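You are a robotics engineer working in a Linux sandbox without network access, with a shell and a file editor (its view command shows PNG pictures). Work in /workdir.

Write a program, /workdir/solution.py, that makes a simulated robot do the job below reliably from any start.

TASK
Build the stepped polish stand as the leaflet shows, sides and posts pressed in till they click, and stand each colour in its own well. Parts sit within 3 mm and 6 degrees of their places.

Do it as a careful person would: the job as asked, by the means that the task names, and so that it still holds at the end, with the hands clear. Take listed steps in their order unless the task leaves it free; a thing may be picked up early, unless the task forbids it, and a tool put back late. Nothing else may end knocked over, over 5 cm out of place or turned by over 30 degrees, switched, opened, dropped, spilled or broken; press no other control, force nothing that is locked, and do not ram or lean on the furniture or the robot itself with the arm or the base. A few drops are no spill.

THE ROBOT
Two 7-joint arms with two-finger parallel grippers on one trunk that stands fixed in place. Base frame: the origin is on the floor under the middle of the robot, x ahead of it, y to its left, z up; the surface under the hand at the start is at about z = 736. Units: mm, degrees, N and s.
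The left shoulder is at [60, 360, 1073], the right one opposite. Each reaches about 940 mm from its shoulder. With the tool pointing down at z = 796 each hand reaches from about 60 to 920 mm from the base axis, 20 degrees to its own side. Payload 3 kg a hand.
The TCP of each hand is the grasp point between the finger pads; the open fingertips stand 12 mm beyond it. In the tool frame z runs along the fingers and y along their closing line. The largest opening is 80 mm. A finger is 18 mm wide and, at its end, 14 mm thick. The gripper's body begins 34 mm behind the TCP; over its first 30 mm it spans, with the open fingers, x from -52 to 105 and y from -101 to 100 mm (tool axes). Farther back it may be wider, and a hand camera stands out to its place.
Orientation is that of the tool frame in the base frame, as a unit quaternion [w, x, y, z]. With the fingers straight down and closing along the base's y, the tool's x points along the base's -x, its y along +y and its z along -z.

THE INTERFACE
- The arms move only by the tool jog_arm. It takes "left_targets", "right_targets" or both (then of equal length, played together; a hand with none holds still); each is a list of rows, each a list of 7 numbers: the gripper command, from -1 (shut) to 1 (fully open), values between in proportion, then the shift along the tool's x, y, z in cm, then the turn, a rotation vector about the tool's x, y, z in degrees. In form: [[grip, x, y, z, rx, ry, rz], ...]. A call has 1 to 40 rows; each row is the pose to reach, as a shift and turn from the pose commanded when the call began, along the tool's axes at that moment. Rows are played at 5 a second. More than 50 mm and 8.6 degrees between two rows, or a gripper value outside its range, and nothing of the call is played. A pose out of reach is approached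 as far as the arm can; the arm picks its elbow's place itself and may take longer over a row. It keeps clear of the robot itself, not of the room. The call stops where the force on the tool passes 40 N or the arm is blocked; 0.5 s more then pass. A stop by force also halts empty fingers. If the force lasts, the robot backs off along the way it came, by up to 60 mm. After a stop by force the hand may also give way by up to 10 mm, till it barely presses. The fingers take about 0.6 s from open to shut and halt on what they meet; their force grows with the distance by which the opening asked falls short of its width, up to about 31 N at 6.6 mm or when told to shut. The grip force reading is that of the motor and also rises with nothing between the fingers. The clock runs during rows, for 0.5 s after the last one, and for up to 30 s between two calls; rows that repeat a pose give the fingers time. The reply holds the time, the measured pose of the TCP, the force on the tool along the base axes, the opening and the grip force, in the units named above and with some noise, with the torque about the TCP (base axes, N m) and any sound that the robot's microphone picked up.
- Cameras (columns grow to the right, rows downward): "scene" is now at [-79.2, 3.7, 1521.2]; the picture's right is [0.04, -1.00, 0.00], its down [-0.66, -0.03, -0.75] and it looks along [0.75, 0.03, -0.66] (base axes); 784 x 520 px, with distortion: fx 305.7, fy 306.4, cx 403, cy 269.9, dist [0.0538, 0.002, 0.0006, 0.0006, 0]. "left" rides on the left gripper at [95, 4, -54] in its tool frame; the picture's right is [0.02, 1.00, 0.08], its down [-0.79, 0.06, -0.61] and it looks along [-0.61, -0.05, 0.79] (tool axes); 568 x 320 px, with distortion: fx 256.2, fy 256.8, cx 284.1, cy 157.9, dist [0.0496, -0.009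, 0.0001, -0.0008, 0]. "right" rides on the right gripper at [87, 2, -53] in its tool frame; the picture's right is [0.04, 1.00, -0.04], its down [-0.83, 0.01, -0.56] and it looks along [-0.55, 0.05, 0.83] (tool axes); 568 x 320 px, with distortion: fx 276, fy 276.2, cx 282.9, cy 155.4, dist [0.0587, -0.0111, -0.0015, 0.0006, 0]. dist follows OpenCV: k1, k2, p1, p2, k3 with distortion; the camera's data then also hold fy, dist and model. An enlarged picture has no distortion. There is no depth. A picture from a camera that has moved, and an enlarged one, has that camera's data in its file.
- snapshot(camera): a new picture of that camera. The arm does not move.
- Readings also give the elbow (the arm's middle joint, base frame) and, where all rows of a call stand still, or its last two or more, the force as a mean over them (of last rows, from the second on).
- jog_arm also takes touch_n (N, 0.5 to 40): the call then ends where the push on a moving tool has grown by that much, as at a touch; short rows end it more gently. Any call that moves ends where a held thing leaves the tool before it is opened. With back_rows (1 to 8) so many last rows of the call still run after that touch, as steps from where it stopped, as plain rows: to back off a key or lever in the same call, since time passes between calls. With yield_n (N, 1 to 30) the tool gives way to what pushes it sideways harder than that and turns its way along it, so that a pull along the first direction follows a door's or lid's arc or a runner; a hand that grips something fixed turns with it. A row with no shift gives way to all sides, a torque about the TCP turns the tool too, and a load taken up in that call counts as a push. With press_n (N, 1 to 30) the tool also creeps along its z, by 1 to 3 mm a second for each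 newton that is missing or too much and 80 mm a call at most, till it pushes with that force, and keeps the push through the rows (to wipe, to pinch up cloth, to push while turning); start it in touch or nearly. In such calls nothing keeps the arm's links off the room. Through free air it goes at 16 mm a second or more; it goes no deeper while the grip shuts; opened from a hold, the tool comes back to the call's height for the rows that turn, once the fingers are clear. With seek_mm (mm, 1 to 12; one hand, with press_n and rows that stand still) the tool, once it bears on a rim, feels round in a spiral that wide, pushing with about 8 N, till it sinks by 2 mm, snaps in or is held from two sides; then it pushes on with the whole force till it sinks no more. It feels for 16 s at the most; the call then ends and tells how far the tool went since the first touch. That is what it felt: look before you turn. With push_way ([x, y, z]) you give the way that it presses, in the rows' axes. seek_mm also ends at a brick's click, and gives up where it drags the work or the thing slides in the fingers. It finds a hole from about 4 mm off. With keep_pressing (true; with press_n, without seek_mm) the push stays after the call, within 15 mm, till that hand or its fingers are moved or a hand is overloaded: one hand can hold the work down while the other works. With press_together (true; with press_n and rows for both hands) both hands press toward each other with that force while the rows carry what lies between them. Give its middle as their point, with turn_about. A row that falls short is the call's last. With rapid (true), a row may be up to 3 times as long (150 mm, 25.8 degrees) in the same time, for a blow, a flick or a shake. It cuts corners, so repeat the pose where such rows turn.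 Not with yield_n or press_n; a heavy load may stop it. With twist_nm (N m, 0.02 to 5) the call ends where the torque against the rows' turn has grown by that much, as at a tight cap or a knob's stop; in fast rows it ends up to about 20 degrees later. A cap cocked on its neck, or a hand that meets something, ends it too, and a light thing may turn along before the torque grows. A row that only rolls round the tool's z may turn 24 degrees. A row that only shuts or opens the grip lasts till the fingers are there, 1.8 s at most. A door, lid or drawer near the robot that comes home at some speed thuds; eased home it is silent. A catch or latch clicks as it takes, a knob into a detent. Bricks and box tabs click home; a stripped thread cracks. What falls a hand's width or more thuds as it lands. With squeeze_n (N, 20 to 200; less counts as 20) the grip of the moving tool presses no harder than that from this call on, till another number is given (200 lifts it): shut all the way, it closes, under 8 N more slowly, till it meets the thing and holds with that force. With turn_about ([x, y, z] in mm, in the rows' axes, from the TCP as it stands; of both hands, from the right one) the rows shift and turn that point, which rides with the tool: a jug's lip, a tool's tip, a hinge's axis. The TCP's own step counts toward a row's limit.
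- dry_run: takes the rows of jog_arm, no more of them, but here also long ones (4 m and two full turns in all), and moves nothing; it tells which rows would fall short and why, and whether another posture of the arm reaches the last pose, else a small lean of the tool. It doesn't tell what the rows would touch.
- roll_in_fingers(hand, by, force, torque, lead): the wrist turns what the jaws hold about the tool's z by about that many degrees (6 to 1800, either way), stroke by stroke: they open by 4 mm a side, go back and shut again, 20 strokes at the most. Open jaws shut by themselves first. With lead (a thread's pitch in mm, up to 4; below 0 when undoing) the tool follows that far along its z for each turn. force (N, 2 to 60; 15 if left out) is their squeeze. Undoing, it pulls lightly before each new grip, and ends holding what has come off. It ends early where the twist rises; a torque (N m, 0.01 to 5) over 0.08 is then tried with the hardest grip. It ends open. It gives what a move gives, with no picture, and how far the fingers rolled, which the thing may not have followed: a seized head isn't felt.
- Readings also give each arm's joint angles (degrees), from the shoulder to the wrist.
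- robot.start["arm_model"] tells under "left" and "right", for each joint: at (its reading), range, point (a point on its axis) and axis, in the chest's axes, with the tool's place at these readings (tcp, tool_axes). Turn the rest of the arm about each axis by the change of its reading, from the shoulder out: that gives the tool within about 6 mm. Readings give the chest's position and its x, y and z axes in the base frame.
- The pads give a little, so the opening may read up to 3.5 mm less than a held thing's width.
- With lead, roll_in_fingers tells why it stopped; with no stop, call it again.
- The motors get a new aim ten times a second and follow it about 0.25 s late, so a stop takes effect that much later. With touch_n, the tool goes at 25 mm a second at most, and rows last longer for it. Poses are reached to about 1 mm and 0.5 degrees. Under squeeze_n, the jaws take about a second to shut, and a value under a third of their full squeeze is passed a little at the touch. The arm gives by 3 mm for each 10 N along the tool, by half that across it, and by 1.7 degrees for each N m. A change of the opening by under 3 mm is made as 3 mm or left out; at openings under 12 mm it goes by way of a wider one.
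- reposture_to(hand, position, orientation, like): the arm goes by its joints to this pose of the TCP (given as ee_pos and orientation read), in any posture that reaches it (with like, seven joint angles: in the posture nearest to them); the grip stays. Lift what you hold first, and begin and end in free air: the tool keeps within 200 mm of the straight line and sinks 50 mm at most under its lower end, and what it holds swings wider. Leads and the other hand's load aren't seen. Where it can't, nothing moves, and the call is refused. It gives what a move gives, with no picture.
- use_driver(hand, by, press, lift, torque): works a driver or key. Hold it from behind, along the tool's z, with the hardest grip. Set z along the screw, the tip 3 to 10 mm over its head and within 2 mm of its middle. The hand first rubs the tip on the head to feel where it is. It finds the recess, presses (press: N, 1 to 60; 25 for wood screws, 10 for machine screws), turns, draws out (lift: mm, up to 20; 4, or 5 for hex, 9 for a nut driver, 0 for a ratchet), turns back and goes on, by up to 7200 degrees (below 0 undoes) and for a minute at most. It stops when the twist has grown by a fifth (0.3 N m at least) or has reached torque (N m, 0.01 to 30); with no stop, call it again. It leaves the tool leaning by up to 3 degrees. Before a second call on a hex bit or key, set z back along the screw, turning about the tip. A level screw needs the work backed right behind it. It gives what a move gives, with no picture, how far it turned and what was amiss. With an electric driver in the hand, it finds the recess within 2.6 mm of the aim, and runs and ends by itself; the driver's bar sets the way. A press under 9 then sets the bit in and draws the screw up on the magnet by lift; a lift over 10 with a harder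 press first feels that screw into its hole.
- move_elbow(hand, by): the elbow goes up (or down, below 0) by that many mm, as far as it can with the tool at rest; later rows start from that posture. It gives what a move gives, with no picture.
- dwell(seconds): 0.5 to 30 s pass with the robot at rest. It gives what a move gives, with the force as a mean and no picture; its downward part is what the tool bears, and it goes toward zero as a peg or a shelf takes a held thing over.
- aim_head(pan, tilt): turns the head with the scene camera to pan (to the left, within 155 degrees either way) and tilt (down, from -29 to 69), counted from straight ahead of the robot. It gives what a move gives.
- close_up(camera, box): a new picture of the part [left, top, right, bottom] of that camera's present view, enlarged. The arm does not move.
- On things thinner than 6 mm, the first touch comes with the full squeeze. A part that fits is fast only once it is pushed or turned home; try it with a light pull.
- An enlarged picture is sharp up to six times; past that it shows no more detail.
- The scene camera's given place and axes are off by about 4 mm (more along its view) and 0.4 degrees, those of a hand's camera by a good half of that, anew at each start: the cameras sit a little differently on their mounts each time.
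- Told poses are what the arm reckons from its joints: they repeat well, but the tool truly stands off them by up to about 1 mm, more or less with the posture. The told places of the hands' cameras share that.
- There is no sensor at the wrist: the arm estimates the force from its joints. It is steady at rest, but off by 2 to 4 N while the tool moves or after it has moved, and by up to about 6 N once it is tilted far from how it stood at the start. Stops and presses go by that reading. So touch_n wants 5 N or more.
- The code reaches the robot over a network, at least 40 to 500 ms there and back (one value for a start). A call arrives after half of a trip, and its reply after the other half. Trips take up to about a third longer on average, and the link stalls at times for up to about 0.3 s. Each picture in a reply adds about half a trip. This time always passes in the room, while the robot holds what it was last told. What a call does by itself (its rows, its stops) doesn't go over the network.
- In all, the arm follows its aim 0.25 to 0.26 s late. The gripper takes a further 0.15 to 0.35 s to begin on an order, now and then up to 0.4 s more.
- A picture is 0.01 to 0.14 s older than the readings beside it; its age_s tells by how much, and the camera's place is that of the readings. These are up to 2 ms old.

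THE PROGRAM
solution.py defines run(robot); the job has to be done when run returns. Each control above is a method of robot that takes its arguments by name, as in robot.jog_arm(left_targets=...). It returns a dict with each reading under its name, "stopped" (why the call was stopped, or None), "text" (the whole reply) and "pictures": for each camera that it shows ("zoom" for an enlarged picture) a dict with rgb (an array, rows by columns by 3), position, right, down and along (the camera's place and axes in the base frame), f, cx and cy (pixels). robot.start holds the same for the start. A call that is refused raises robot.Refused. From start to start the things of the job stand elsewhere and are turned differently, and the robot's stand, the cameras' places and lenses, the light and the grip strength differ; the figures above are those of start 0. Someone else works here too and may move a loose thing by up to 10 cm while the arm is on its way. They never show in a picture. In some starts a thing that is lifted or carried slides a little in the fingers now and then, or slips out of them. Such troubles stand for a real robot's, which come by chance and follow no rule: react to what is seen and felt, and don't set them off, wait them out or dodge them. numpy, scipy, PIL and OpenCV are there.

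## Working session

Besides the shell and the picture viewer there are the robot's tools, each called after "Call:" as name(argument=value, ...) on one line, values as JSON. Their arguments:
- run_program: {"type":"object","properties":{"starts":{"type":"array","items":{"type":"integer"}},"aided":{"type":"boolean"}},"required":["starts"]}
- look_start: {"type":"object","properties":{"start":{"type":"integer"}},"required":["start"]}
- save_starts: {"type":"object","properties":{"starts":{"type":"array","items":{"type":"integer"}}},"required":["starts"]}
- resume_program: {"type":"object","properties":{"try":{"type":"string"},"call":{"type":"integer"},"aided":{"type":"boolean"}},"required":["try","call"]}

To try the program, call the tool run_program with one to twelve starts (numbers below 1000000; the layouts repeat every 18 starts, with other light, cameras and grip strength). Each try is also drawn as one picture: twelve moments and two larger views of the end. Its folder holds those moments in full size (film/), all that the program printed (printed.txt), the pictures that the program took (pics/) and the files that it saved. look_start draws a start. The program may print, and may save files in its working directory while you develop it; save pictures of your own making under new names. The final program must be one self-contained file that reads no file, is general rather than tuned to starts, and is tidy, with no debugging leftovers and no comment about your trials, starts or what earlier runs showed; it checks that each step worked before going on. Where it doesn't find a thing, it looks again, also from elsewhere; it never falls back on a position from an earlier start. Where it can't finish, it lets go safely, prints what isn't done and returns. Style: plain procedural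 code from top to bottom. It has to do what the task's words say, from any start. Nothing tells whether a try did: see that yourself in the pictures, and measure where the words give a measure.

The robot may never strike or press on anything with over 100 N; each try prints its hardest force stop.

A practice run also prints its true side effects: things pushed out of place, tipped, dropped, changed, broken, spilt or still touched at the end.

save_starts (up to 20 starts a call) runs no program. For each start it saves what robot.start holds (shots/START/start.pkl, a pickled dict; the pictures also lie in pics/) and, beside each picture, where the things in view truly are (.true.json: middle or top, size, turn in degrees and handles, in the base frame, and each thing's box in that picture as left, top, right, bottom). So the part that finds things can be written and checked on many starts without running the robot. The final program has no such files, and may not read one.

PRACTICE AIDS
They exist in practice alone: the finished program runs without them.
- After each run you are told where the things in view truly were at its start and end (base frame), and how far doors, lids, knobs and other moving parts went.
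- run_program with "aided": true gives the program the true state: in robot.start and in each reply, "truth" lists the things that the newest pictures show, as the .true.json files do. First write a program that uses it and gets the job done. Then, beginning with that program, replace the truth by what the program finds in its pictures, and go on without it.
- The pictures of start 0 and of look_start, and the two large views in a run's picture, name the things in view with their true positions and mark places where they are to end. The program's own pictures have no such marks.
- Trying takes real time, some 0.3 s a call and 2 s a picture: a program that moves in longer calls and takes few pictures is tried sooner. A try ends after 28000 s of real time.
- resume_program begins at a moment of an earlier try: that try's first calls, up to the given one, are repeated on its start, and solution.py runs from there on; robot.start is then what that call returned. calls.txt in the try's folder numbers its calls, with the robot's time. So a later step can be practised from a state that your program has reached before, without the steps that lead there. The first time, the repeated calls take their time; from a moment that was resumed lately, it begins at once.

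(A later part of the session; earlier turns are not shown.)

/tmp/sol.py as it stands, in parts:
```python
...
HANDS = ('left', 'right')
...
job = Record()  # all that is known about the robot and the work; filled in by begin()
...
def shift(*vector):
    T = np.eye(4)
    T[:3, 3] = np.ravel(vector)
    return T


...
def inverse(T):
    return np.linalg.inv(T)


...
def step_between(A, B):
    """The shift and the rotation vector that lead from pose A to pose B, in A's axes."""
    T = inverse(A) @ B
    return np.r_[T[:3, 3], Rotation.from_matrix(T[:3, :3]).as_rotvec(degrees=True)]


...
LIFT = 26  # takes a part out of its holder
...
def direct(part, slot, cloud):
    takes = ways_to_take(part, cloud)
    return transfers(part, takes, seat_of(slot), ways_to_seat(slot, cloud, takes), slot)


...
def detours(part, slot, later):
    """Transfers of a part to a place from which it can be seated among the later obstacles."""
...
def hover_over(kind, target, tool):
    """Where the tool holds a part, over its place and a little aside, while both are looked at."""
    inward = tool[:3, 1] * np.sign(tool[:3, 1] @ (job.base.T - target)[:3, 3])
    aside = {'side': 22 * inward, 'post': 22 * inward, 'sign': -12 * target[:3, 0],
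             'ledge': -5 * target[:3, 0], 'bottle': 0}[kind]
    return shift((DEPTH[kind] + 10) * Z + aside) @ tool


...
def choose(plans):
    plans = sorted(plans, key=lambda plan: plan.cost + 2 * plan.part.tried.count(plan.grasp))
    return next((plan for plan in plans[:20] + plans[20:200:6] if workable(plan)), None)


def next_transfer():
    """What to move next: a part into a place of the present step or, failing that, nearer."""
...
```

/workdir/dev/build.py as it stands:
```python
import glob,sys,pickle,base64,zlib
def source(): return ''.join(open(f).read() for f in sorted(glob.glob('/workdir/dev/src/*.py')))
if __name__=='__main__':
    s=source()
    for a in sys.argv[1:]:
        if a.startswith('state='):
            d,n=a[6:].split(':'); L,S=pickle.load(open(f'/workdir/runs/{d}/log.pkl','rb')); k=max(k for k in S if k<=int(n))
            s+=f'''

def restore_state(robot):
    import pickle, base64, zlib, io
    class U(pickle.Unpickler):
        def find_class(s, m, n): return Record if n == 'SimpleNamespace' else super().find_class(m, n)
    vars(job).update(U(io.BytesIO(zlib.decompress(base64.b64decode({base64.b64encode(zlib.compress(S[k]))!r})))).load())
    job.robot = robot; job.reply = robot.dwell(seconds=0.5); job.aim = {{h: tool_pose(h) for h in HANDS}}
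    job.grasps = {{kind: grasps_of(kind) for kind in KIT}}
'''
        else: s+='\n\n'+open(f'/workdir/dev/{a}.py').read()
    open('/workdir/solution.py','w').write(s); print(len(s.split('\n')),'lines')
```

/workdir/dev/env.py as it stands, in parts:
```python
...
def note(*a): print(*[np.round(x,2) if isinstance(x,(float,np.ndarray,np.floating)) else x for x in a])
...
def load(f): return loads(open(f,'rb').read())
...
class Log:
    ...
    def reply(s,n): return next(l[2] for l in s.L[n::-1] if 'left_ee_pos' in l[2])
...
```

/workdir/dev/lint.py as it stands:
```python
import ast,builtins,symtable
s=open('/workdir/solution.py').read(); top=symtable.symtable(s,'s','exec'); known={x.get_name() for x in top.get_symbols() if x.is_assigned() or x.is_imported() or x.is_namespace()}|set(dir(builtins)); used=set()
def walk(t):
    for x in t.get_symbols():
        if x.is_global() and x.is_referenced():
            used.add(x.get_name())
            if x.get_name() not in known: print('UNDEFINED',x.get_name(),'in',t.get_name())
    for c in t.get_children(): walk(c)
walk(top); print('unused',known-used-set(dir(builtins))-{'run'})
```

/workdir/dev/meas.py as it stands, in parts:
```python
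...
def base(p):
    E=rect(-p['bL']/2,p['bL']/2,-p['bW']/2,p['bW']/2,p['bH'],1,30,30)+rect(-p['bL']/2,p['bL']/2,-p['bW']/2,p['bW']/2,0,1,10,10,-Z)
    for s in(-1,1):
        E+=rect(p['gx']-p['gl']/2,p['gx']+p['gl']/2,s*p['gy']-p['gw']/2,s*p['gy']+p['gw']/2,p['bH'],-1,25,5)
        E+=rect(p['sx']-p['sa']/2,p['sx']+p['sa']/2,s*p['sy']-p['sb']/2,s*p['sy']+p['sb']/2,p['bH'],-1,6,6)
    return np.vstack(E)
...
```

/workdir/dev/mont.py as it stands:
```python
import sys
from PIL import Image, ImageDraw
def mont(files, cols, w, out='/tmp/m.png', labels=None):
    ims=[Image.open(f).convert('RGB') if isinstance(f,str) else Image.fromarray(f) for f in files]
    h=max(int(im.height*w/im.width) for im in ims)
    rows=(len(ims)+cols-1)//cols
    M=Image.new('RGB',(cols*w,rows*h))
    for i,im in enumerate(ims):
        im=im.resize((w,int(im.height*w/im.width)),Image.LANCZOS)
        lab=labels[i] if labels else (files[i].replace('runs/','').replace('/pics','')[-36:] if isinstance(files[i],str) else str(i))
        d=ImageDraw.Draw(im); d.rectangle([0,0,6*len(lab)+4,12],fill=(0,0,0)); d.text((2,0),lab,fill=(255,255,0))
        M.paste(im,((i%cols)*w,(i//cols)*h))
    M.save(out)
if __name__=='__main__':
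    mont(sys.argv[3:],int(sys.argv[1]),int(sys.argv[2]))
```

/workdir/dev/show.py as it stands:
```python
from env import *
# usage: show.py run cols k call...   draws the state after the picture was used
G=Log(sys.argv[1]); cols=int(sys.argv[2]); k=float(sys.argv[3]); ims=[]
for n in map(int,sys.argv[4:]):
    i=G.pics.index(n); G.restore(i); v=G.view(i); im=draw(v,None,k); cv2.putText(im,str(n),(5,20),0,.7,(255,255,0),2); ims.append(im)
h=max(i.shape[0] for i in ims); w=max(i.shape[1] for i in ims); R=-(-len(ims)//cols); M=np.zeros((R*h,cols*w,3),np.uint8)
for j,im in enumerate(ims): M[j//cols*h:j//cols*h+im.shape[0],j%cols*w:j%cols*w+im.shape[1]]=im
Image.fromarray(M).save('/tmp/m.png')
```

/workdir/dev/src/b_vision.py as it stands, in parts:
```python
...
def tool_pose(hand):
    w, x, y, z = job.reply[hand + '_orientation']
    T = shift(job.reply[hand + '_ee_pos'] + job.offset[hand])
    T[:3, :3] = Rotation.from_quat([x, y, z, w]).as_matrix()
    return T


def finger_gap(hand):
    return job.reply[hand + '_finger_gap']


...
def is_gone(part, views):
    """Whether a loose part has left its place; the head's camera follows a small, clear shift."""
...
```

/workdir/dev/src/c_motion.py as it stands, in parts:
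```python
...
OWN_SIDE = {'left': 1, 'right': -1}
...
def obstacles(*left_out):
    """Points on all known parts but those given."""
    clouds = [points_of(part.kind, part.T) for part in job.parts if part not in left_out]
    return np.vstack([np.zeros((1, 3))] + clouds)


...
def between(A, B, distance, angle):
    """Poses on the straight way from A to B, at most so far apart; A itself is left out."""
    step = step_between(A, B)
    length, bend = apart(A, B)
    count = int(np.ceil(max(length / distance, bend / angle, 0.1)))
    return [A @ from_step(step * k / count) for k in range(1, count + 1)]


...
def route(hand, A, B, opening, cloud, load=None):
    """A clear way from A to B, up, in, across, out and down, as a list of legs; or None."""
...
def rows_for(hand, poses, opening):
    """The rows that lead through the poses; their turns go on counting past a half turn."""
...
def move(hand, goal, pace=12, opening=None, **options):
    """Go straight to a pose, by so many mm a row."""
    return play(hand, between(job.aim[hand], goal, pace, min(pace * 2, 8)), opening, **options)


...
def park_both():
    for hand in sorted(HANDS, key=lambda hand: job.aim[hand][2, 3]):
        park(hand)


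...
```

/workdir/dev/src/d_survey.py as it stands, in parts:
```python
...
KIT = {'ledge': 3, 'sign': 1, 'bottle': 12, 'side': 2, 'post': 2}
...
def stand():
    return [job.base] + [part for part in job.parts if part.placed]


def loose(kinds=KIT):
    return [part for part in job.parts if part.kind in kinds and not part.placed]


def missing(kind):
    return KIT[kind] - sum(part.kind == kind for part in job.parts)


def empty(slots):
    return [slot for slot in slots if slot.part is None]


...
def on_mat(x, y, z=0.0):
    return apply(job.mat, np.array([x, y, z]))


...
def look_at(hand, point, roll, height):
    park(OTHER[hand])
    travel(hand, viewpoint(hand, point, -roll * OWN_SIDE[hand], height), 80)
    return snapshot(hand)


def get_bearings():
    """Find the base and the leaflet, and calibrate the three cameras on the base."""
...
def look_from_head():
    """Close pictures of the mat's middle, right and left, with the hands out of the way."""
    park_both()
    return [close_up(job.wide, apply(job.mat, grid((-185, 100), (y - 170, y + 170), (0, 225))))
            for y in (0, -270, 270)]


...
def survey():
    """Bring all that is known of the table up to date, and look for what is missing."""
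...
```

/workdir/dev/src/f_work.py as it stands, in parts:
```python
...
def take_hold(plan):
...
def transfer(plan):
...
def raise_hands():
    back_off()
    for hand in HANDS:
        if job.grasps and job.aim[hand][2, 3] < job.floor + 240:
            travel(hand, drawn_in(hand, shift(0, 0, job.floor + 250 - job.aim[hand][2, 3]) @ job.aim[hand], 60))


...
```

View /workdir/runs/024_start32/film.png

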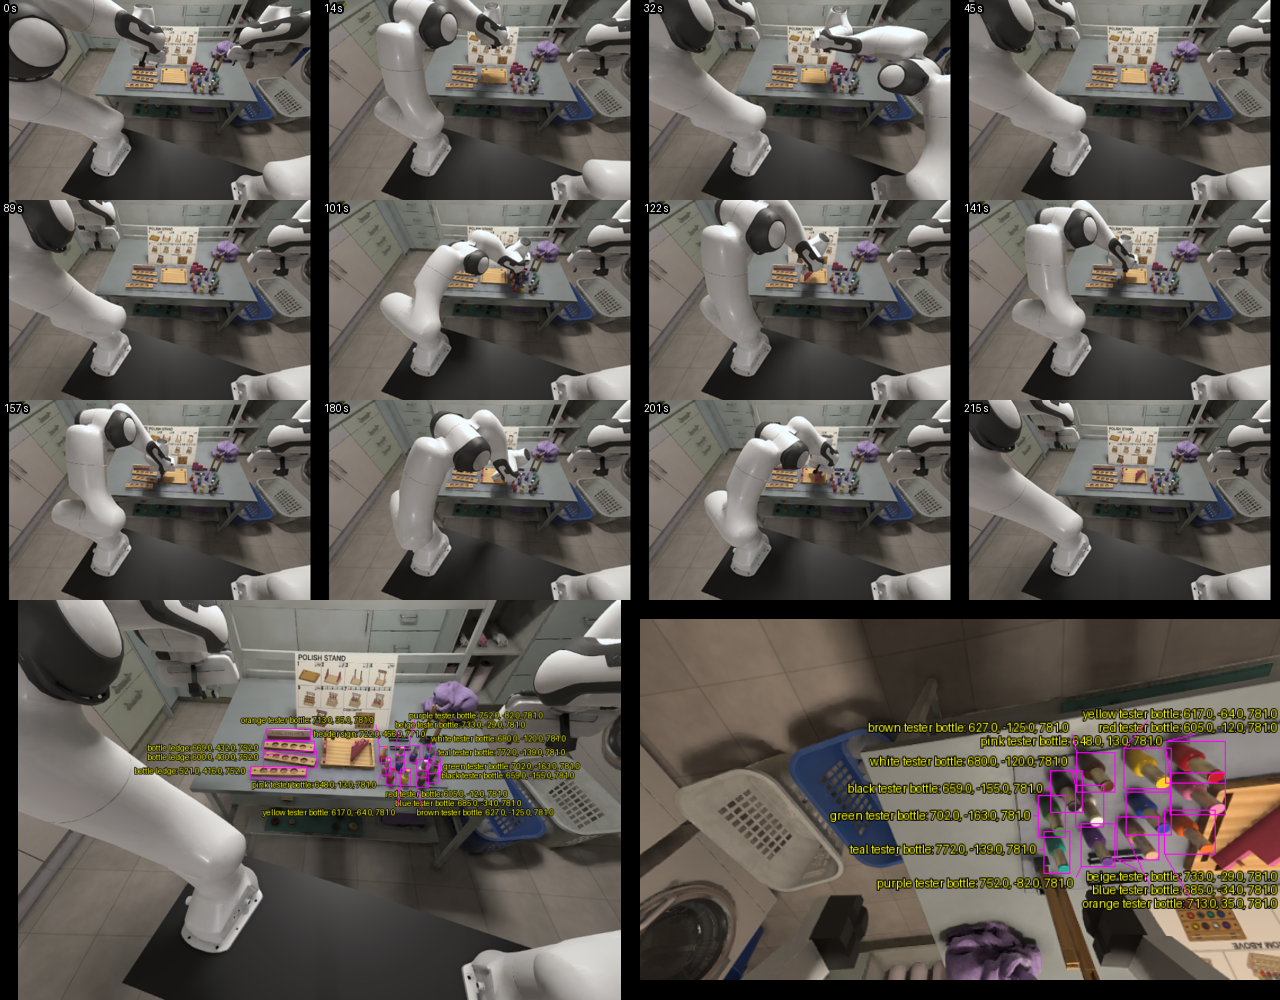

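```bash
cd /workdir/dev; python3 - <<'E'
import pickle
L,S=pickle.load(open('/workdir/runs/024_start22/log.pkl','rb'))
for i in range(49,56): 
    r=L[i][2]; print(i,L[i][0],len(list(L[i][1].values())[0]),r.get('time_s'),r.get('right_ee_pos'),r.get('right_finger_gap'),r.get('stopped'),[l for l in r['text'].split('\n') if 'heard' in l])
E
grep -n -A12 'PLAN left side right cost 2.08' ../runs/024_start22/printed.txt | cut -c1-160
```

```text
49 jog_arm 1 138.3 [787.5, -333.4, 794.9] 19.0 None []
50 jog_arm 1 139.2 [787.8, -332.1, 795.0] 19.0 None []
51 jog_arm 1 140.6 [787.5, -332.3, 796.0] 8.1 None []
52 jog_arm 6 142.5 [788.2, -332.6, 821.4] 8.1 None []
53 jog_arm 40 144.0 [787.4, -331.7, 912.3] 0.0 stopped in row 4 (right hand): the held thing left the tool; the commanded pose is now the measured one []
54 jog_arm 5 145.7 [727.0, -334.5, 993.1] 0.0 None []
55 dry_run 14 None None None None []
14:[43 128s] PLAN left side right cost 2.08 at [ 0.    0.   49.01] tilt 10.0 w 8.48
15-[45 132s] pick look 0.88 [-0.07 -0.78 -0.1   0.    0.    0.19]
16-[47 136s] steer [-0.15 -0.33 -0.39]
17-[48 137s] steer [ 0.05  0.47 -0.39]
18-[49 138s] steer [0.05 0.47 0.51]
19-[51 141s] gap 8.1 8.48 slack [ 0.71 -0.   -0.47  0.    0.08  0.  ] [0.6, 0.2, 2.3]
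20-[53 144s] LOST 0.0 8.48
21-[53 144s] SETBACK the side is not in the fingers
22-[55 146s] PLAN stage side right cost 1.48 at [44.3   0.   74.46] tilt -0.0 w 44.3
23-[57 154s] pick look 0.94 [-0.29 -0.51 -0.26  0.    0.    0.21]
24-[59 158s] steer [-0.14 -0.31 -0.2 ]
25-[60 158s] steer [-0.04 -0.21 -0.3 ]
26-[61 160s] gap 44.5 44.3 slack [ 0.2 -0.  -0.2 -0.  -0.1  0. ] [0.7, 0.5, 0.5]
```

```bash
cd /workdir/dev; python3 - <<'E'
from env import *
G=Log('024_start22'); print([(n,G.L[n][1].get('camera')) for n in G.pics])
E
ls ../runs/024_start22/film; python3 show.py 024_start22 2 1.2 45 57 
```

```text
[(3, 'scene'), (4, 'scene'), (5, 'scene'), (7, 'left'), (9, 'left'), (12, 'right'), (14, 'right'), (16, 'scene'), (17, 'scene'), (18, 'scene'), (20, 'left'), (23, 'right'), (27, 'left'), (33, 'left'), (45, 'right'), (57, 'right'), (64, 'right'), (72, 'right'), (81, 'right'), (99, 'right')]
00_0s.png
01_15s.png
02_33s.png
03_55s.png
04_98s.png
05_111s.png
06_127s.png
07_144s.png
08_162s.png
09_197s.png
10_219s.png
11_235s.png
```

View /tmp/m.png

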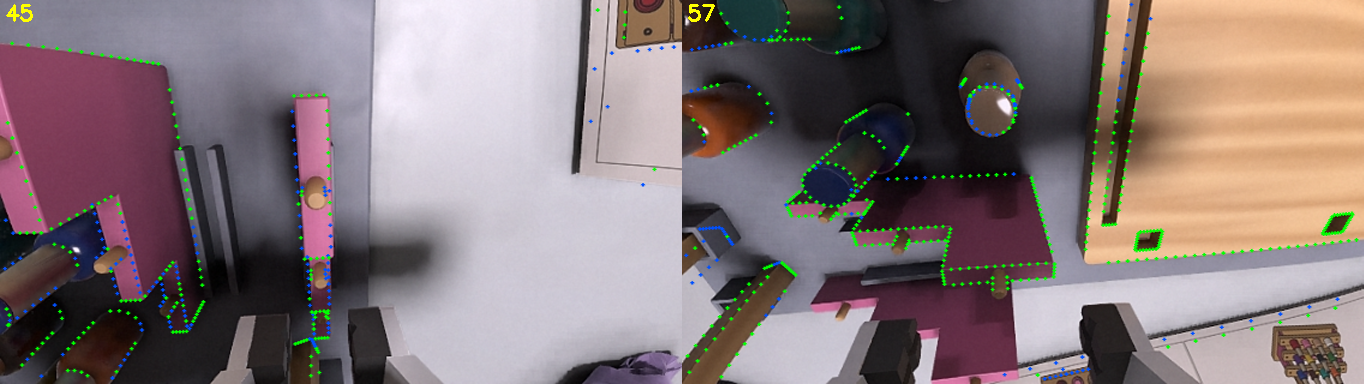

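View /workdir/runs/024_start22/film.png

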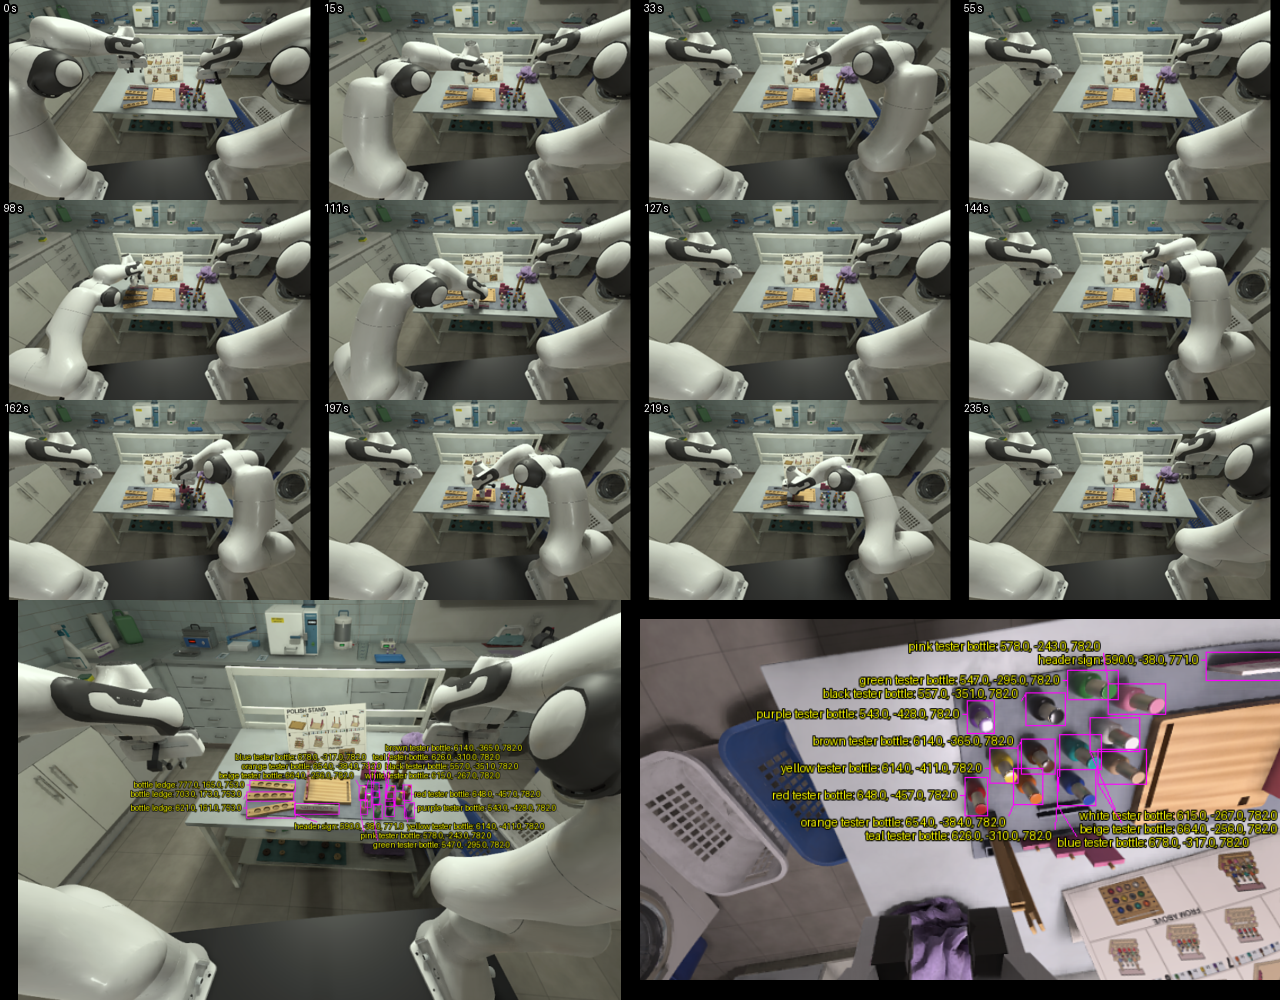

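```bash
cd /workdir/dev
cat > exp025.py <<'E'
def drop(kind):
    slot = job.rng.choice([s for s in empty(job.slots) if s.kind == kind][:1 if kind == 'ledge' else None])
    for part in job.rng.permutation(loose([kind])):
        plan = choose(direct(part, slot, obstacles(part))) or choose(detours(part, slot, obstacles(part)))
        if plan:
            break
    else:
        return
    hand = plan.grasp.hand
    take_hold(plan)
    move(hand, shift(LIFT * Z) @ job.aim[hand], 5)
    job.way_back = None
    legs = route(hand, job.aim[hand], hover_over(kind, plan.target, plan.target @ plan.put.spin @ job.held.T), finger_gap(hand), obstacles(part), (kind, inverse(job.held.T)))
    poses = [job.aim[hand]]
    for leg in legs:
        for T in leg:
            poses += between(poses[-1], T, 32, 8)
        poses.append(poses[-1])
    k = min(35, int(len(poses) * job.rng.uniform(0.0, 0.9)))
    poses = (poses[1:] + [poses[-1]] * 4)[:k + 4]
    rows = rows_for(hand, poses, 0)
    for row in rows[k:]:
        row[0] = (job.held.width + 10) / 40 - 1
    job.opening[hand] = job.held.width + 10
    job.reply = job.robot.jog_arm(**{hand + '_targets': rows})
    job.aim[hand] = tool_pose(hand) if job.reply['stopped'] else poses[-1]
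    note('DROP', kind, step_between(job.mat, poses[k] @ inverse(job.held.T))[:3], k, len(poses))
    job.dropped.append((kind, poses[k] @ inverse(job.held.T)))
    job.held = None
    job.parts.remove(part)
    job.reply = job.robot.dwell(seconds=2)
    raise_hands()


def photos():
    views = look_from_head()
    job.parts = [part for part in job.parts if part not in loose() or not is_gone(part, views)]
    note('PHOTOS', {kind: missing(kind) for kind in KIT if missing(kind)})
    for hand in HANDS:
        for x, y, roll in ((0, 120, -80), (0, 270, 30), (40, 250, 125), (40, 40, 100)):
            look_at(hand, on_mat(x, y * OWN_SIDE[hand]), roll, 260)


def build():
    raise_hands()
    if job.grasps is None:
        get_bearings()
        survey()
        job.dropped = []
        job.rng = np.random.default_rng(int(job.base.T[0, 3] * 100))
        job.todo = [['sign', 'side', 0, 'side', 'ledge', 0], [2, 'side', 0, 'post', 'sign', 0], [3, 'post', 0, 'post', 'ledge', 0]][int(job.rng.integers(3))]
    while job.todo:
        what = job.todo.pop(0)
        if what == 0:
            photos()
        elif what in KIT:
            drop(what)
        else:
            while len(stand()) < what:
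                transfer(next_transfer())
    park_both()
E
python3 build.py exp025 debug && python3 lint.py
```

```text
1841 lines
unused set()
```

Call:
run_program(starts=[39,41,45,47,49,51,52,53], aided=true)

```text
start 39: the program ran to its end; ended at 367 s after 159 calls; force stops 0; side effects: polish post was dropped, not set down; picture: runs/025_start39/film.png
truly, at the start (base frame, mm): header sign middle [814.0, 322.0, 780.0], turned 93.0 degrees; bottle ledge middle [576.0, 316.0, 760.0], turned 94.0 degrees; white tester bottle middle [707.0, -314.0, 791.0], turned -57.0 degrees; beige tester bottle middle [708.0, -114.0, 791.0], turned -177.0 degrees; pink tester bottle middle [593.0, -327.0, 791.0], turned -27.0 degrees; red tester bottle middle [599.0, -213.0, 791.0], turned 81.0 degrees; bottle ledge middle [646.0, 308.0, 760.0], turned 96.0 degrees; black tester bottle middle [589.0, -277.0, 791.0], turned -72.0 degrees; blue tester bottle middle [582.0, -118.0, 791.0], turned -139.0 degrees; teal tester bottle middle [659.0, -172.0, 791.0], turned -171.0 degrees; orange tester bottle middle [733.0, -261.0, 791.0], turned -164.0 degrees; bottle ledge middle [744.0, 293.0, 760.0], turned 77.0 degrees; purple tester bottle middle [704.0, -211.0, 791.0], turned -113.0 degrees; yellow tester bottle middle [675.0, -273.0, 791.0], turned 51.0 degrees; brown tester bottle middle [660.0, -335.0, 791.0], turned -4.0 degrees; green tester bottle middle [669.0, -131.0, 791.0], turned 178.0 degrees
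truly, at the end (base frame, mm): header sign middle [814.0, 322.0, 780.0], turned 93.0 degrees; bottle ledge middle [590.0, 280.0, 760.0], turned 93.0 degrees; white tester bottle middle [707.0, -314.0, 791.0], turned -57.0 degrees; beige tester bottle middle [708.0, -114.0, 791.0], turned -177.0 degrees; pink tester bottle middle [593.0, -327.0, 791.0], turned -27.0 degrees; red tester bottle middle [599.0, -213.0, 791.0], turned 81.0 degrees; bottle ledge middle [646.0, 308.0, 760.0], turned 96.0 degrees; black tester bottle middle [590.0, -277.0, 791.0], turned -72.0 degrees; blue tester bottle middle [582.0, -118.0, 791.0], turned -139.0 degrees; teal tester bottle middle [659.0, -172.0, 791.0], turned -171.0 degrees; orange tester bottle middle [733.0, -261.0, 791.0], turned -164.0 degrees; bottle ledge middle [744.0, 293.0, 760.0], turned 77.0 degrees; purple tester bottle middle [705.0, -210.0, 791.0], turned -113.0 degrees; yellow tester bottle middle [675.0, -273.0, 791.0], turned 51.0 degrees; brown tester bottle middle [660.0, -335.0, 791.0], turned -4.0 degrees; green tester bottle middle [669.0, -131.0, 791.0], turned 178.0 degrees

start 41: the program ran to its end; ended at 331 s after 132 calls; force stops 0; side effects: polish sign was dropped, not set down; picture: runs/025_start41/film.png
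truly, at the start (base frame, mm): header sign middle [799.0, 323.0, 774.0], turned 86.0 degrees; bottle ledge middle [579.0, 306.0, 754.0], turned 101.0 degrees; green tester bottle middle [595.0, -230.0, 785.0], turned -64.0 degrees; beige tester bottle middle [587.0, -173.0, 785.0], turned 88.0 degrees; pink tester bottle middle [649.0, -289.0, 785.0], turned -100.0 degrees; red tester bottle middle [722.0, -218.0, 785.0], turned 62.0 degrees; bottle ledge middle [647.0, 311.0, 754.0], turned 101.0 degrees; blue tester bottle middle [597.0, -294.0, 785.0], turned 74.0 degrees; teal tester bottle middle [654.0, -247.0, 785.0], turned -134.0 degrees; black tester bottle middle [634.0, -180.0, 785.0], turned -149.0 degrees; orange tester bottle middle [717.0, -288.0, 785.0], turned 23.0 degrees; bottle ledge middle [745.0, 307.0, 754.0], turned 87.0 degrees; purple tester bottle middle [598.0, -97.0, 785.0], turned -5.0 degrees; white tester bottle middle [648.0, -95.0, 785.0], turned -6.0 degrees; brown tester bottle middle [718.0, -158.0, 785.0], turned -102.0 degrees; yellow tester bottle middle [730.0, -107.0, 785.0], turned 66.0 degrees
truly, at the end (base frame, mm): header sign middle [780.0, 327.0, 760.0], turned 89.0 degrees; bottle ledge middle [579.0, 306.0, 754.0], turned 101.0 degrees; green tester bottle middle [595.0, -230.0, 785.0], turned -64.0 degrees; beige tester bottle middle [587.0, -173.0, 785.0], turned 88.0 degrees; pink tester bottle middle [649.0, -289.0, 785.0], turned -100.0 degrees; red tester bottle middle [722.0, -218.0, 785.0], turned 62.0 degrees; bottle ledge middle [647.0, 311.0, 754.0], turned 101.0 degrees; blue tester bottle middle [597.0, -294.0, 785.0], turned 74.0 degrees; teal tester bottle middle [654.0, -247.0, 785.0],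 turned -134.0 degrees; black tester bottle middle [634.0, -180.0, 785.0], turned -149.0 degrees; orange tester bottle middle [717.0, -288.0, 785.0], turned 23.0 degrees; bottle ledge middle [745.0, 307.0, 754.0], turned 87.0 degrees; purple tester bottle middle [598.0, -97.0, 785.0], turned -5.0 degrees; white tester bottle middle [649.0, -95.0, 785.0], turned -6.0 degrees; brown tester bottle middle [719.0, -158.0, 785.0], turned -102.0 degrees; yellow tester bottle middle [730.0, -107.0, 785.0], turned 66.0 degrees

start 45: the program ran to its end; ended at 388 s after 181 calls; force stops 0; side effects: none; picture: runs/025_start45/film.png
truly, at the start (base frame, mm): header sign middle [853.0, 164.0, 780.0], turned 83.0 degrees; bottle ledge middle [621.0, 203.0, 761.0], turned 82.0 degrees; black tester bottle middle [599.0, -441.0, 791.0], turned -31.0 degrees; beige tester bottle middle [620.0, -376.0, 791.0], turned -20.0 degrees; pink tester bottle middle [581.0, -282.0, 791.0], turned 78.0 degrees; red tester bottle middle [647.0, -442.0, 791.0], turned -87.0 degrees; bottle ledge middle [688.0, 177.0, 761.0], turned 73.0 degrees; teal tester bottle middle [556.0, -225.0, 791.0], turned -125.0 degrees; yellow tester bottle middle [693.0, -233.0, 791.0], turned 66.0 degrees; blue tester bottle middle [633.0, -295.0, 791.0], turned -99.0 degrees; purple tester bottle middle [621.0, -251.0, 791.0], turned -129.0 degrees; bottle ledge middle [792.0, 175.0, 761.0], turned 85.0 degrees; green tester bottle middle [673.0, -277.0, 791.0], turned 76.0 degrees; white tester bottle middle [660.0, -358.0, 791.0], turned -125.0 degrees; brown tester bottle middle [567.0, -406.0, 791.0], turned -175.0 degrees; orange tester bottle middle [566.0, -343.0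, 791.0], turned 109.0 degrees
truly, at the end (base frame, mm): header sign middle [560.0, -18.0, 755.0], turned 81.0 degrees; bottle ledge middle [621.0, 203.0, 761.0], turned 82.0 degrees; black tester bottle middle [599.0, -441.0, 791.0], turned -31.0 degrees; beige tester bottle middle [621.0, -376.0, 791.0], turned -20.0 degrees; pink tester bottle middle [581.0, -282.0, 791.0], turned 78.0 degrees; red tester bottle middle [647.0, -442.0, 791.0], turned -87.0 degrees; bottle ledge middle [688.0, 177.0, 761.0], turned 73.0 degrees; teal tester bottle middle [556.0, -225.0, 791.0], turned -125.0 degrees; yellow tester bottle middle [693.0, -233.0, 791.0], turned 66.0 degrees; blue tester bottle middle [633.0, -295.0, 791.0], turned -99.0 degrees; purple tester bottle middle [621.0, -251.0, 791.0], turned -129.0 degrees; bottle ledge middle [621.0, 81.0, 774.0], turned 68.0 degrees; green tester bottle middle [673.0, -277.0, 791.0], turned 76.0 degrees; white tester bottle middle [660.0, -358.0, 791.0], turned -125.0 degrees; brown tester bottle middle [567.0, -406.0, 791.0], turned -175.0 degrees; orange tester bottle middle [566.0, -343.0, 791.0], turned 109.0 degrees

start 47: the program ran to its end; ended at 451 s after 201 calls; force stops 0; side effects: polish shelf was dropped, not set down; picture: runs/025_start47/film.png
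truly, at the start (base frame, mm): header sign middle [778.0, 471.0, 770.0], turned 104.0 degrees; bottle ledge middle [554.0, 399.0, 751.0], turned 94.0 degrees; green tester bottle middle [703.0, -37.0, 781.0], turned 175.0 degrees; beige tester bottle middle [697.0, -209.0, 781.0], turned -10.0 degrees; pink tester bottle middle [800.0, -84.0, 781.0], turned -80.0 degrees; red tester bottle middle [665.0, -85.0, 781.0], turned -24.0 degrees; bottle ledge middle [624.0, 428.0, 751.0], turned 99.0 degrees; blue tester bottle middle [729.0, -138.0, 781.0], turned -15.0 degrees; teal tester bottle middle [771.0, 1.0, 781.0], turned 35.0 degrees; black tester bottle middle [791.0, -166.0, 781.0], turned 153.0 degrees; orange tester bottle middle [657.0, 3.0, 781.0], turned -40.0 degrees; bottle ledge middle [703.0, 439.0, 751.0], turned 91.0 degrees; purple tester bottle middle [692.0, -120.0, 781.0], turned -19.0 degrees; white tester bottle middle [739.0, -198.0, 781.0], turned 175.0 degrees; brown tester bottle middle [715.0, 28.0, 781.0], turned 1.0 degrees; yellow tester bottle middle [775.0, -42.0, 781.0], turned -171.0 degrees
truly, at the end (base frame, mm): header sign middle [778.0, 471.0, 770.0], turned 104.0 degrees; bottle ledge middle [554.0, 399.0, 751.0], turned 94.0 degrees; green tester bottle middle [703.0, -37.0, 781.0], turned 175.0 degrees; beige tester bottle middle [697.0, -209.0, 781.0], turned -10.0 degrees; pink tester bottle middle [800.0, -84.0, 781.0], turned -80.0 degrees; red tester bottle middle [666.0, -85.0, 781.0], turned -24.0 degrees; bottle ledge middle [624.0, 428.0, 751.0], turned 99.0 degrees; blue tester bottle middle [729.0, -138.0, 781.0], turned -15.0 degrees; teal tester bottle middle [771.0, 1.0, 781.0], turned 35.0 degrees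; orange tester bottle middle [657.0, 3.0, 781.0], turned -40.0 degrees; bottle ledge middle [674.0, 435.0, 758.0], turned 93.0 degrees; purple tester bottle middle [692.0, -120.0, 781.0], turned -19.0 degrees; white tester bottle middle [737.0, -197.0, 781.0], turned 173.0 degrees; brown tester bottle middle [715.0, 28.0, 781.0], turned 1.0 degrees; yellow tester bottle middle [775.0, -42.0, 781.0], turned -171.0 degrees; stepped side middle [713.0, 282.0, 800.0], turned -76.0 degrees

start 49: the program ran to its end; ended at 332 s after 148 calls; force stops 0; side effects: polish post was dropped, not set down; picture: runs/025_start49/film.png
truly, at the start (base frame, mm): header sign middle [850.0, 135.0, 774.0], turned 86.0 degrees; bottle ledge middle [649.0, 149.0, 755.0], turned 77.0 degrees; black tester bottle middle [673.0, -321.0, 785.0], turned 125.0 degrees; beige tester bottle middle [644.0, -392.0, 785.0], turned 28.0 degrees; pink tester bottle middle [613.0, -244.0, 785.0], turned 109.0 degrees; red tester bottle middle [567.0, -239.0, 785.0], turned 58.0 degrees; bottle ledge middle [715.0, 142.0, 755.0], turned 81.0 degrees; white tester bottle middle [660.0, -258.0, 785.0], turned 69.0 degrees; orange tester bottle middle [597.0, -374.0, 785.0], turned 81.0 degrees; blue tester bottle middle [559.0, -330.0, 785.0], turned -126.0 degrees; teal tester bottle middle [522.0, -386.0, 785.0], turned -35.0 degrees; bottle ledge middle [778.0, 132.0, 755.0], turned 77.0 degrees; green tester bottle middle [586.0, -435.0, 785.0], turned -123.0 degrees; purple tester bottle middle [513.0, -426.0, 785.0], turned 89.0 degrees; brown tester bottle middle [620.0, -313.0, 785.0], turned 25.0 degrees; yellow tester bottle middle [647.0, -474.0, 785.0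], turned 123.0 degrees
truly, at the end (base frame, mm): header sign middle [798.0, -78.0, 794.0], turned 77.0 degrees; bottle ledge middle [650.0, 150.0, 755.0], turned 77.0 degrees; black tester bottle middle [673.0, -321.0, 785.0], turned 125.0 degrees; beige tester bottle middle [644.0, -392.0, 785.0], turned 28.0 degrees; pink tester bottle middle [613.0, -244.0, 785.0], turned 109.0 degrees; red tester bottle middle [567.0, -239.0, 785.0], turned 58.0 degrees; bottle ledge middle [715.0, 142.0, 755.0], turned 81.0 degrees; white tester bottle middle [660.0, -257.0, 785.0], turned 69.0 degrees; orange tester bottle middle [598.0, -374.0, 785.0], turned 81.0 degrees; blue tester bottle middle [559.0, -330.0, 785.0], turned -126.0 degrees; teal tester bottle middle [522.0, -386.0, 785.0], turned -35.0 degrees; bottle ledge middle [778.0, 132.0, 755.0], turned 77.0 degrees; green tester bottle middle [586.0, -434.0, 785.0], turned -123.0 degrees; purple tester bottle middle [513.0, -426.0, 785.0], turned 89.0 degrees; brown tester bottle middle [620.0, -313.0, 785.0], turned 25.0 degrees; yellow tester bottle middle [647.0, -474.0, 785.0], turned 123.0 degrees

start 51: the program ran to its end; ended at 285 s after 118 calls; force stops 0; side effects: polish sign was dropped, not set down; picture: runs/025_start51/film.png
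truly, at the start (base frame, mm): header sign middle [796.0, 333.0, 765.0], turned 91.0 degrees; bottle ledge middle [588.0, 326.0, 746.0], turned -68.0 degrees; black tester bottle middle [732.0, -85.0, 776.0], turned -31.0 degrees; beige tester bottle middle [709.0, -282.0, 776.0], turned 118.0 degrees; pink tester bottle middle [630.0, -119.0, 776.0], turned 151.0 degrees; red tester bottle middle [617.0, -215.0, 776.0], turned -131.0 degrees; bottle ledge middle [653.0, 334.0, 746.0], turned -71.0 degrees; white tester bottle middle [752.0, -138.0, 776.0], turned -162.0 degrees; orange tester bottle middle [637.0, -164.0, 776.0], turned 44.0 degrees; blue tester bottle middle [682.0, -210.0, 776.0], turned 68.0 degrees; teal tester bottle middle [695.0, -156.0, 776.0], turned 29.0 degrees; bottle ledge middle [732.0, 327.0, 746.0], turned -75.0 degrees; green tester bottle middle [667.0, -96.0, 776.0], turned 155.0 degrees; purple tester bottle middle [738.0, -219.0, 776.0], turned -31.0 degrees; brown tester bottle middle [752.0, -266.0, 776.0], turned 41.0 degrees; yellow tester bottle middle [624.0, -297.0, 776.0], turned -26.0 degrees
truly, at the end (base frame, mm): header sign middle [798.0, 287.0, 765.0], turned 91.0 degrees; bottle ledge middle [588.0, 326.0, 746.0], turned -68.0 degrees; black tester bottle middle [733.0, -83.0, 777.0], turned -31.0 degrees; beige tester bottle middle [709.0, -282.0, 776.0], turned 118.0 degrees; pink tester bottle middle [630.0, -119.0, 776.0], turned 151.0 degrees; red tester bottle middle [617.0, -215.0, 776.0], turned -131.0 degrees; bottle ledge middle [653.0, 334.0, 746.0], turned -71.0 degrees; white tester bottle middle [773.0, -95.0, 753.0], turned 118.0 degrees; orange tester bottle middle [637.0, -164.0, 776.0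], turned 44.0 degrees; blue tester bottle middle [682.0, -210.0, 776.0], turned 68.0 degrees; teal tester bottle middle [690.0, -161.0, 776.0], turned 30.0 degrees; bottle ledge middle [688.0, 69.0, 765.0], turned -83.0 degrees; green tester bottle middle [667.0, -96.0, 776.0], turned 155.0 degrees; purple tester bottle middle [738.0, -219.0, 776.0], turned -31.0 degrees; brown tester bottle middle [752.0, -266.0, 776.0], turned 41.0 degrees; yellow tester bottle middle [624.0, -297.0, 776.0], turned -26.0 degrees

start 52: the program ran to its end; ended at 372 s after 151 calls; force stops 0; side effects: polish side was dropped, not set down; picture: runs/025_start52/film.png
truly, at the start (base frame, mm): header sign middle [857.0, 264.0, 774.0], turned 88.0 degrees; bottle ledge middle [648.0, 258.0, 754.0], turned 92.0 degrees; purple tester bottle middle [710.0, -213.0, 785.0], turned -14.0 degrees; beige tester bottle middle [649.0, -176.0, 785.0], turned -159.0 degrees; pink tester bottle middle [722.0, -309.0, 785.0], turned 114.0 degrees; red tester bottle middle [732.0, -147.0, 785.0], turned -161.0 degrees; bottle ledge middle [719.0, 259.0, 754.0], turned 89.0 degrees; black tester bottle middle [600.0, -202.0, 785.0], turned 74.0 degrees; orange tester bottle middle [588.0, -272.0, 785.0], turned -51.0 degrees; blue tester bottle middle [715.0, -368.0, 785.0], turned 129.0 degrees; green tester bottle middle [603.0, -363.0, 785.0], turned -7.0 degrees; bottle ledge middle [780.0, 267.0, 754.0], turned 88.0 degrees; white tester bottle middle [592.0, -148.0, 785.0], turned -91.0 degrees; yellow tester bottle middle [640.0, -340.0, 785.0], turned 173.0 degrees; brown tester bottle middle [649.0, -233.0, 785.0], turned 25.0 degrees; teal tester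 bottle middle [643.0, -295.0, 785.0], turned 140.0 degrees
truly, at the end (base frame, mm): header sign middle [665.0, 45.0, 770.0], turned 143.0 degrees; bottle ledge middle [648.0, 258.0, 754.0], turned 92.0 degrees; purple tester bottle middle [710.0, -213.0, 785.0], turned -14.0 degrees; beige tester bottle middle [649.0, -176.0, 785.0], turned -159.0 degrees; pink tester bottle middle [722.0, -309.0, 785.0], turned 114.0 degrees; red tester bottle middle [732.0, -147.0, 785.0], turned -161.0 degrees; bottle ledge middle [719.0, 259.0, 754.0], turned 89.0 degrees; black tester bottle middle [600.0, -202.0, 785.0], turned 74.0 degrees; orange tester bottle middle [588.0, -272.0, 785.0], turned -51.0 degrees; blue tester bottle middle [715.0, -368.0, 785.0], turned 129.0 degrees; green tester bottle middle [603.0, -363.0, 785.0], turned -7.0 degrees; bottle ledge middle [780.0, 267.0, 754.0], turned 88.0 degrees; white tester bottle middle [592.0, -148.0, 785.0], turned -91.0 degrees; yellow tester bottle middle [640.0, -340.0, 785.0], turned 173.0 degrees; brown tester bottle middle [649.0, -233.0, 785.0], turned 25.0 degrees; teal tester bottle middle [643.0, -295.0, 785.0], turned 140.0 degrees

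start 53: the program ran to its end; ended at 362 s after 174 calls; force stops 0; side effects: polish post was dropped, not set down; picture: runs/025_start53/film.png
truly, at the start (base frame, mm): header sign middle [764.0, 414.0, 774.0], turned 100.0 degrees; bottle ledge middle [522.0, 388.0, 754.0], turned 101.0 degrees; green tester bottle middle [755.0, -234.0, 784.0], turned -97.0 degrees; beige tester bottle middle [686.0, -93.0, 784.0], turned -118.0 degrees; pink tester bottle middle [754.0, -134.0, 784.0], turned 91.0 degrees; red tester bottle middle [607.0, -124.0, 784.0], turned -149.0 degrees; bottle ledge middle [607.0, 383.0, 754.0], turned 103.0 degrees; blue tester bottle middle [656.0, -53.0, 784.0], turned 163.0 degrees; teal tester bottle middle [633.0, -161.0, 784.0], turned 178.0 degrees; black tester bottle middle [625.0, -245.0, 784.0], turned -115.0 degrees; orange tester bottle middle [733.0, -94.0, 784.0], turned 74.0 degrees; bottle ledge middle [697.0, 396.0, 754.0], turned 108.0 degrees; purple tester bottle middle [686.0, -208.0, 784.0], turned -117.0 degrees; white tester bottle middle [613.0, -68.0, 784.0], turned 82.0 degrees; brown tester bottle middle [674.0, -164.0, 784.0], turned -108.0 degrees; yellow tester bottle middle [736.0, -51.0, 784.0], turned -78.0 degrees
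truly, at the end (base frame, mm): header sign middle [765.0, 414.0, 774.0], turned 100.0 degrees; bottle ledge middle [600.0, 116.0, 754.0], turned 98.0 degrees; green tester bottle middle [755.0, -234.0, 784.0], turned -97.0 degrees; beige tester bottle middle [686.0, -93.0, 784.0], turned -118.0 degrees; pink tester bottle middle [754.0, -134.0, 784.0], turned 91.0 degrees; red tester bottle middle [607.0, -124.0, 784.0], turned -149.0 degrees; bottle ledge middle [607.0, 383.0, 754.0], turned 103.0 degrees; blue tester bottle middle [656.0, -53.0, 784.0], turned 163.0 degrees; teal tester bottle middle [633.0, -161.0, 784.0], turned 178.0 degrees; black tester bottle middle [625.0, -245.0, 784.0], turned -115.0 degrees; orange tester bottle middle [733.0, -94.0, 784.0], turned 74.0 degrees; bottle ledge middle [697.0, 396.0, 754.0], turned 108.0 degrees; purple tester bottle middle [686.0, -208.0, 784.0], turned -117.0 degrees; white tester bottle middle [613.0, -68.0, 784.0], turned 82.0 degrees; brown tester bottle middle [674.0, -164.0, 784.0], turned -108.0 degrees; yellow tester bottle middle [736.0, -51.0, 784.0], turned -78.0 degrees
```

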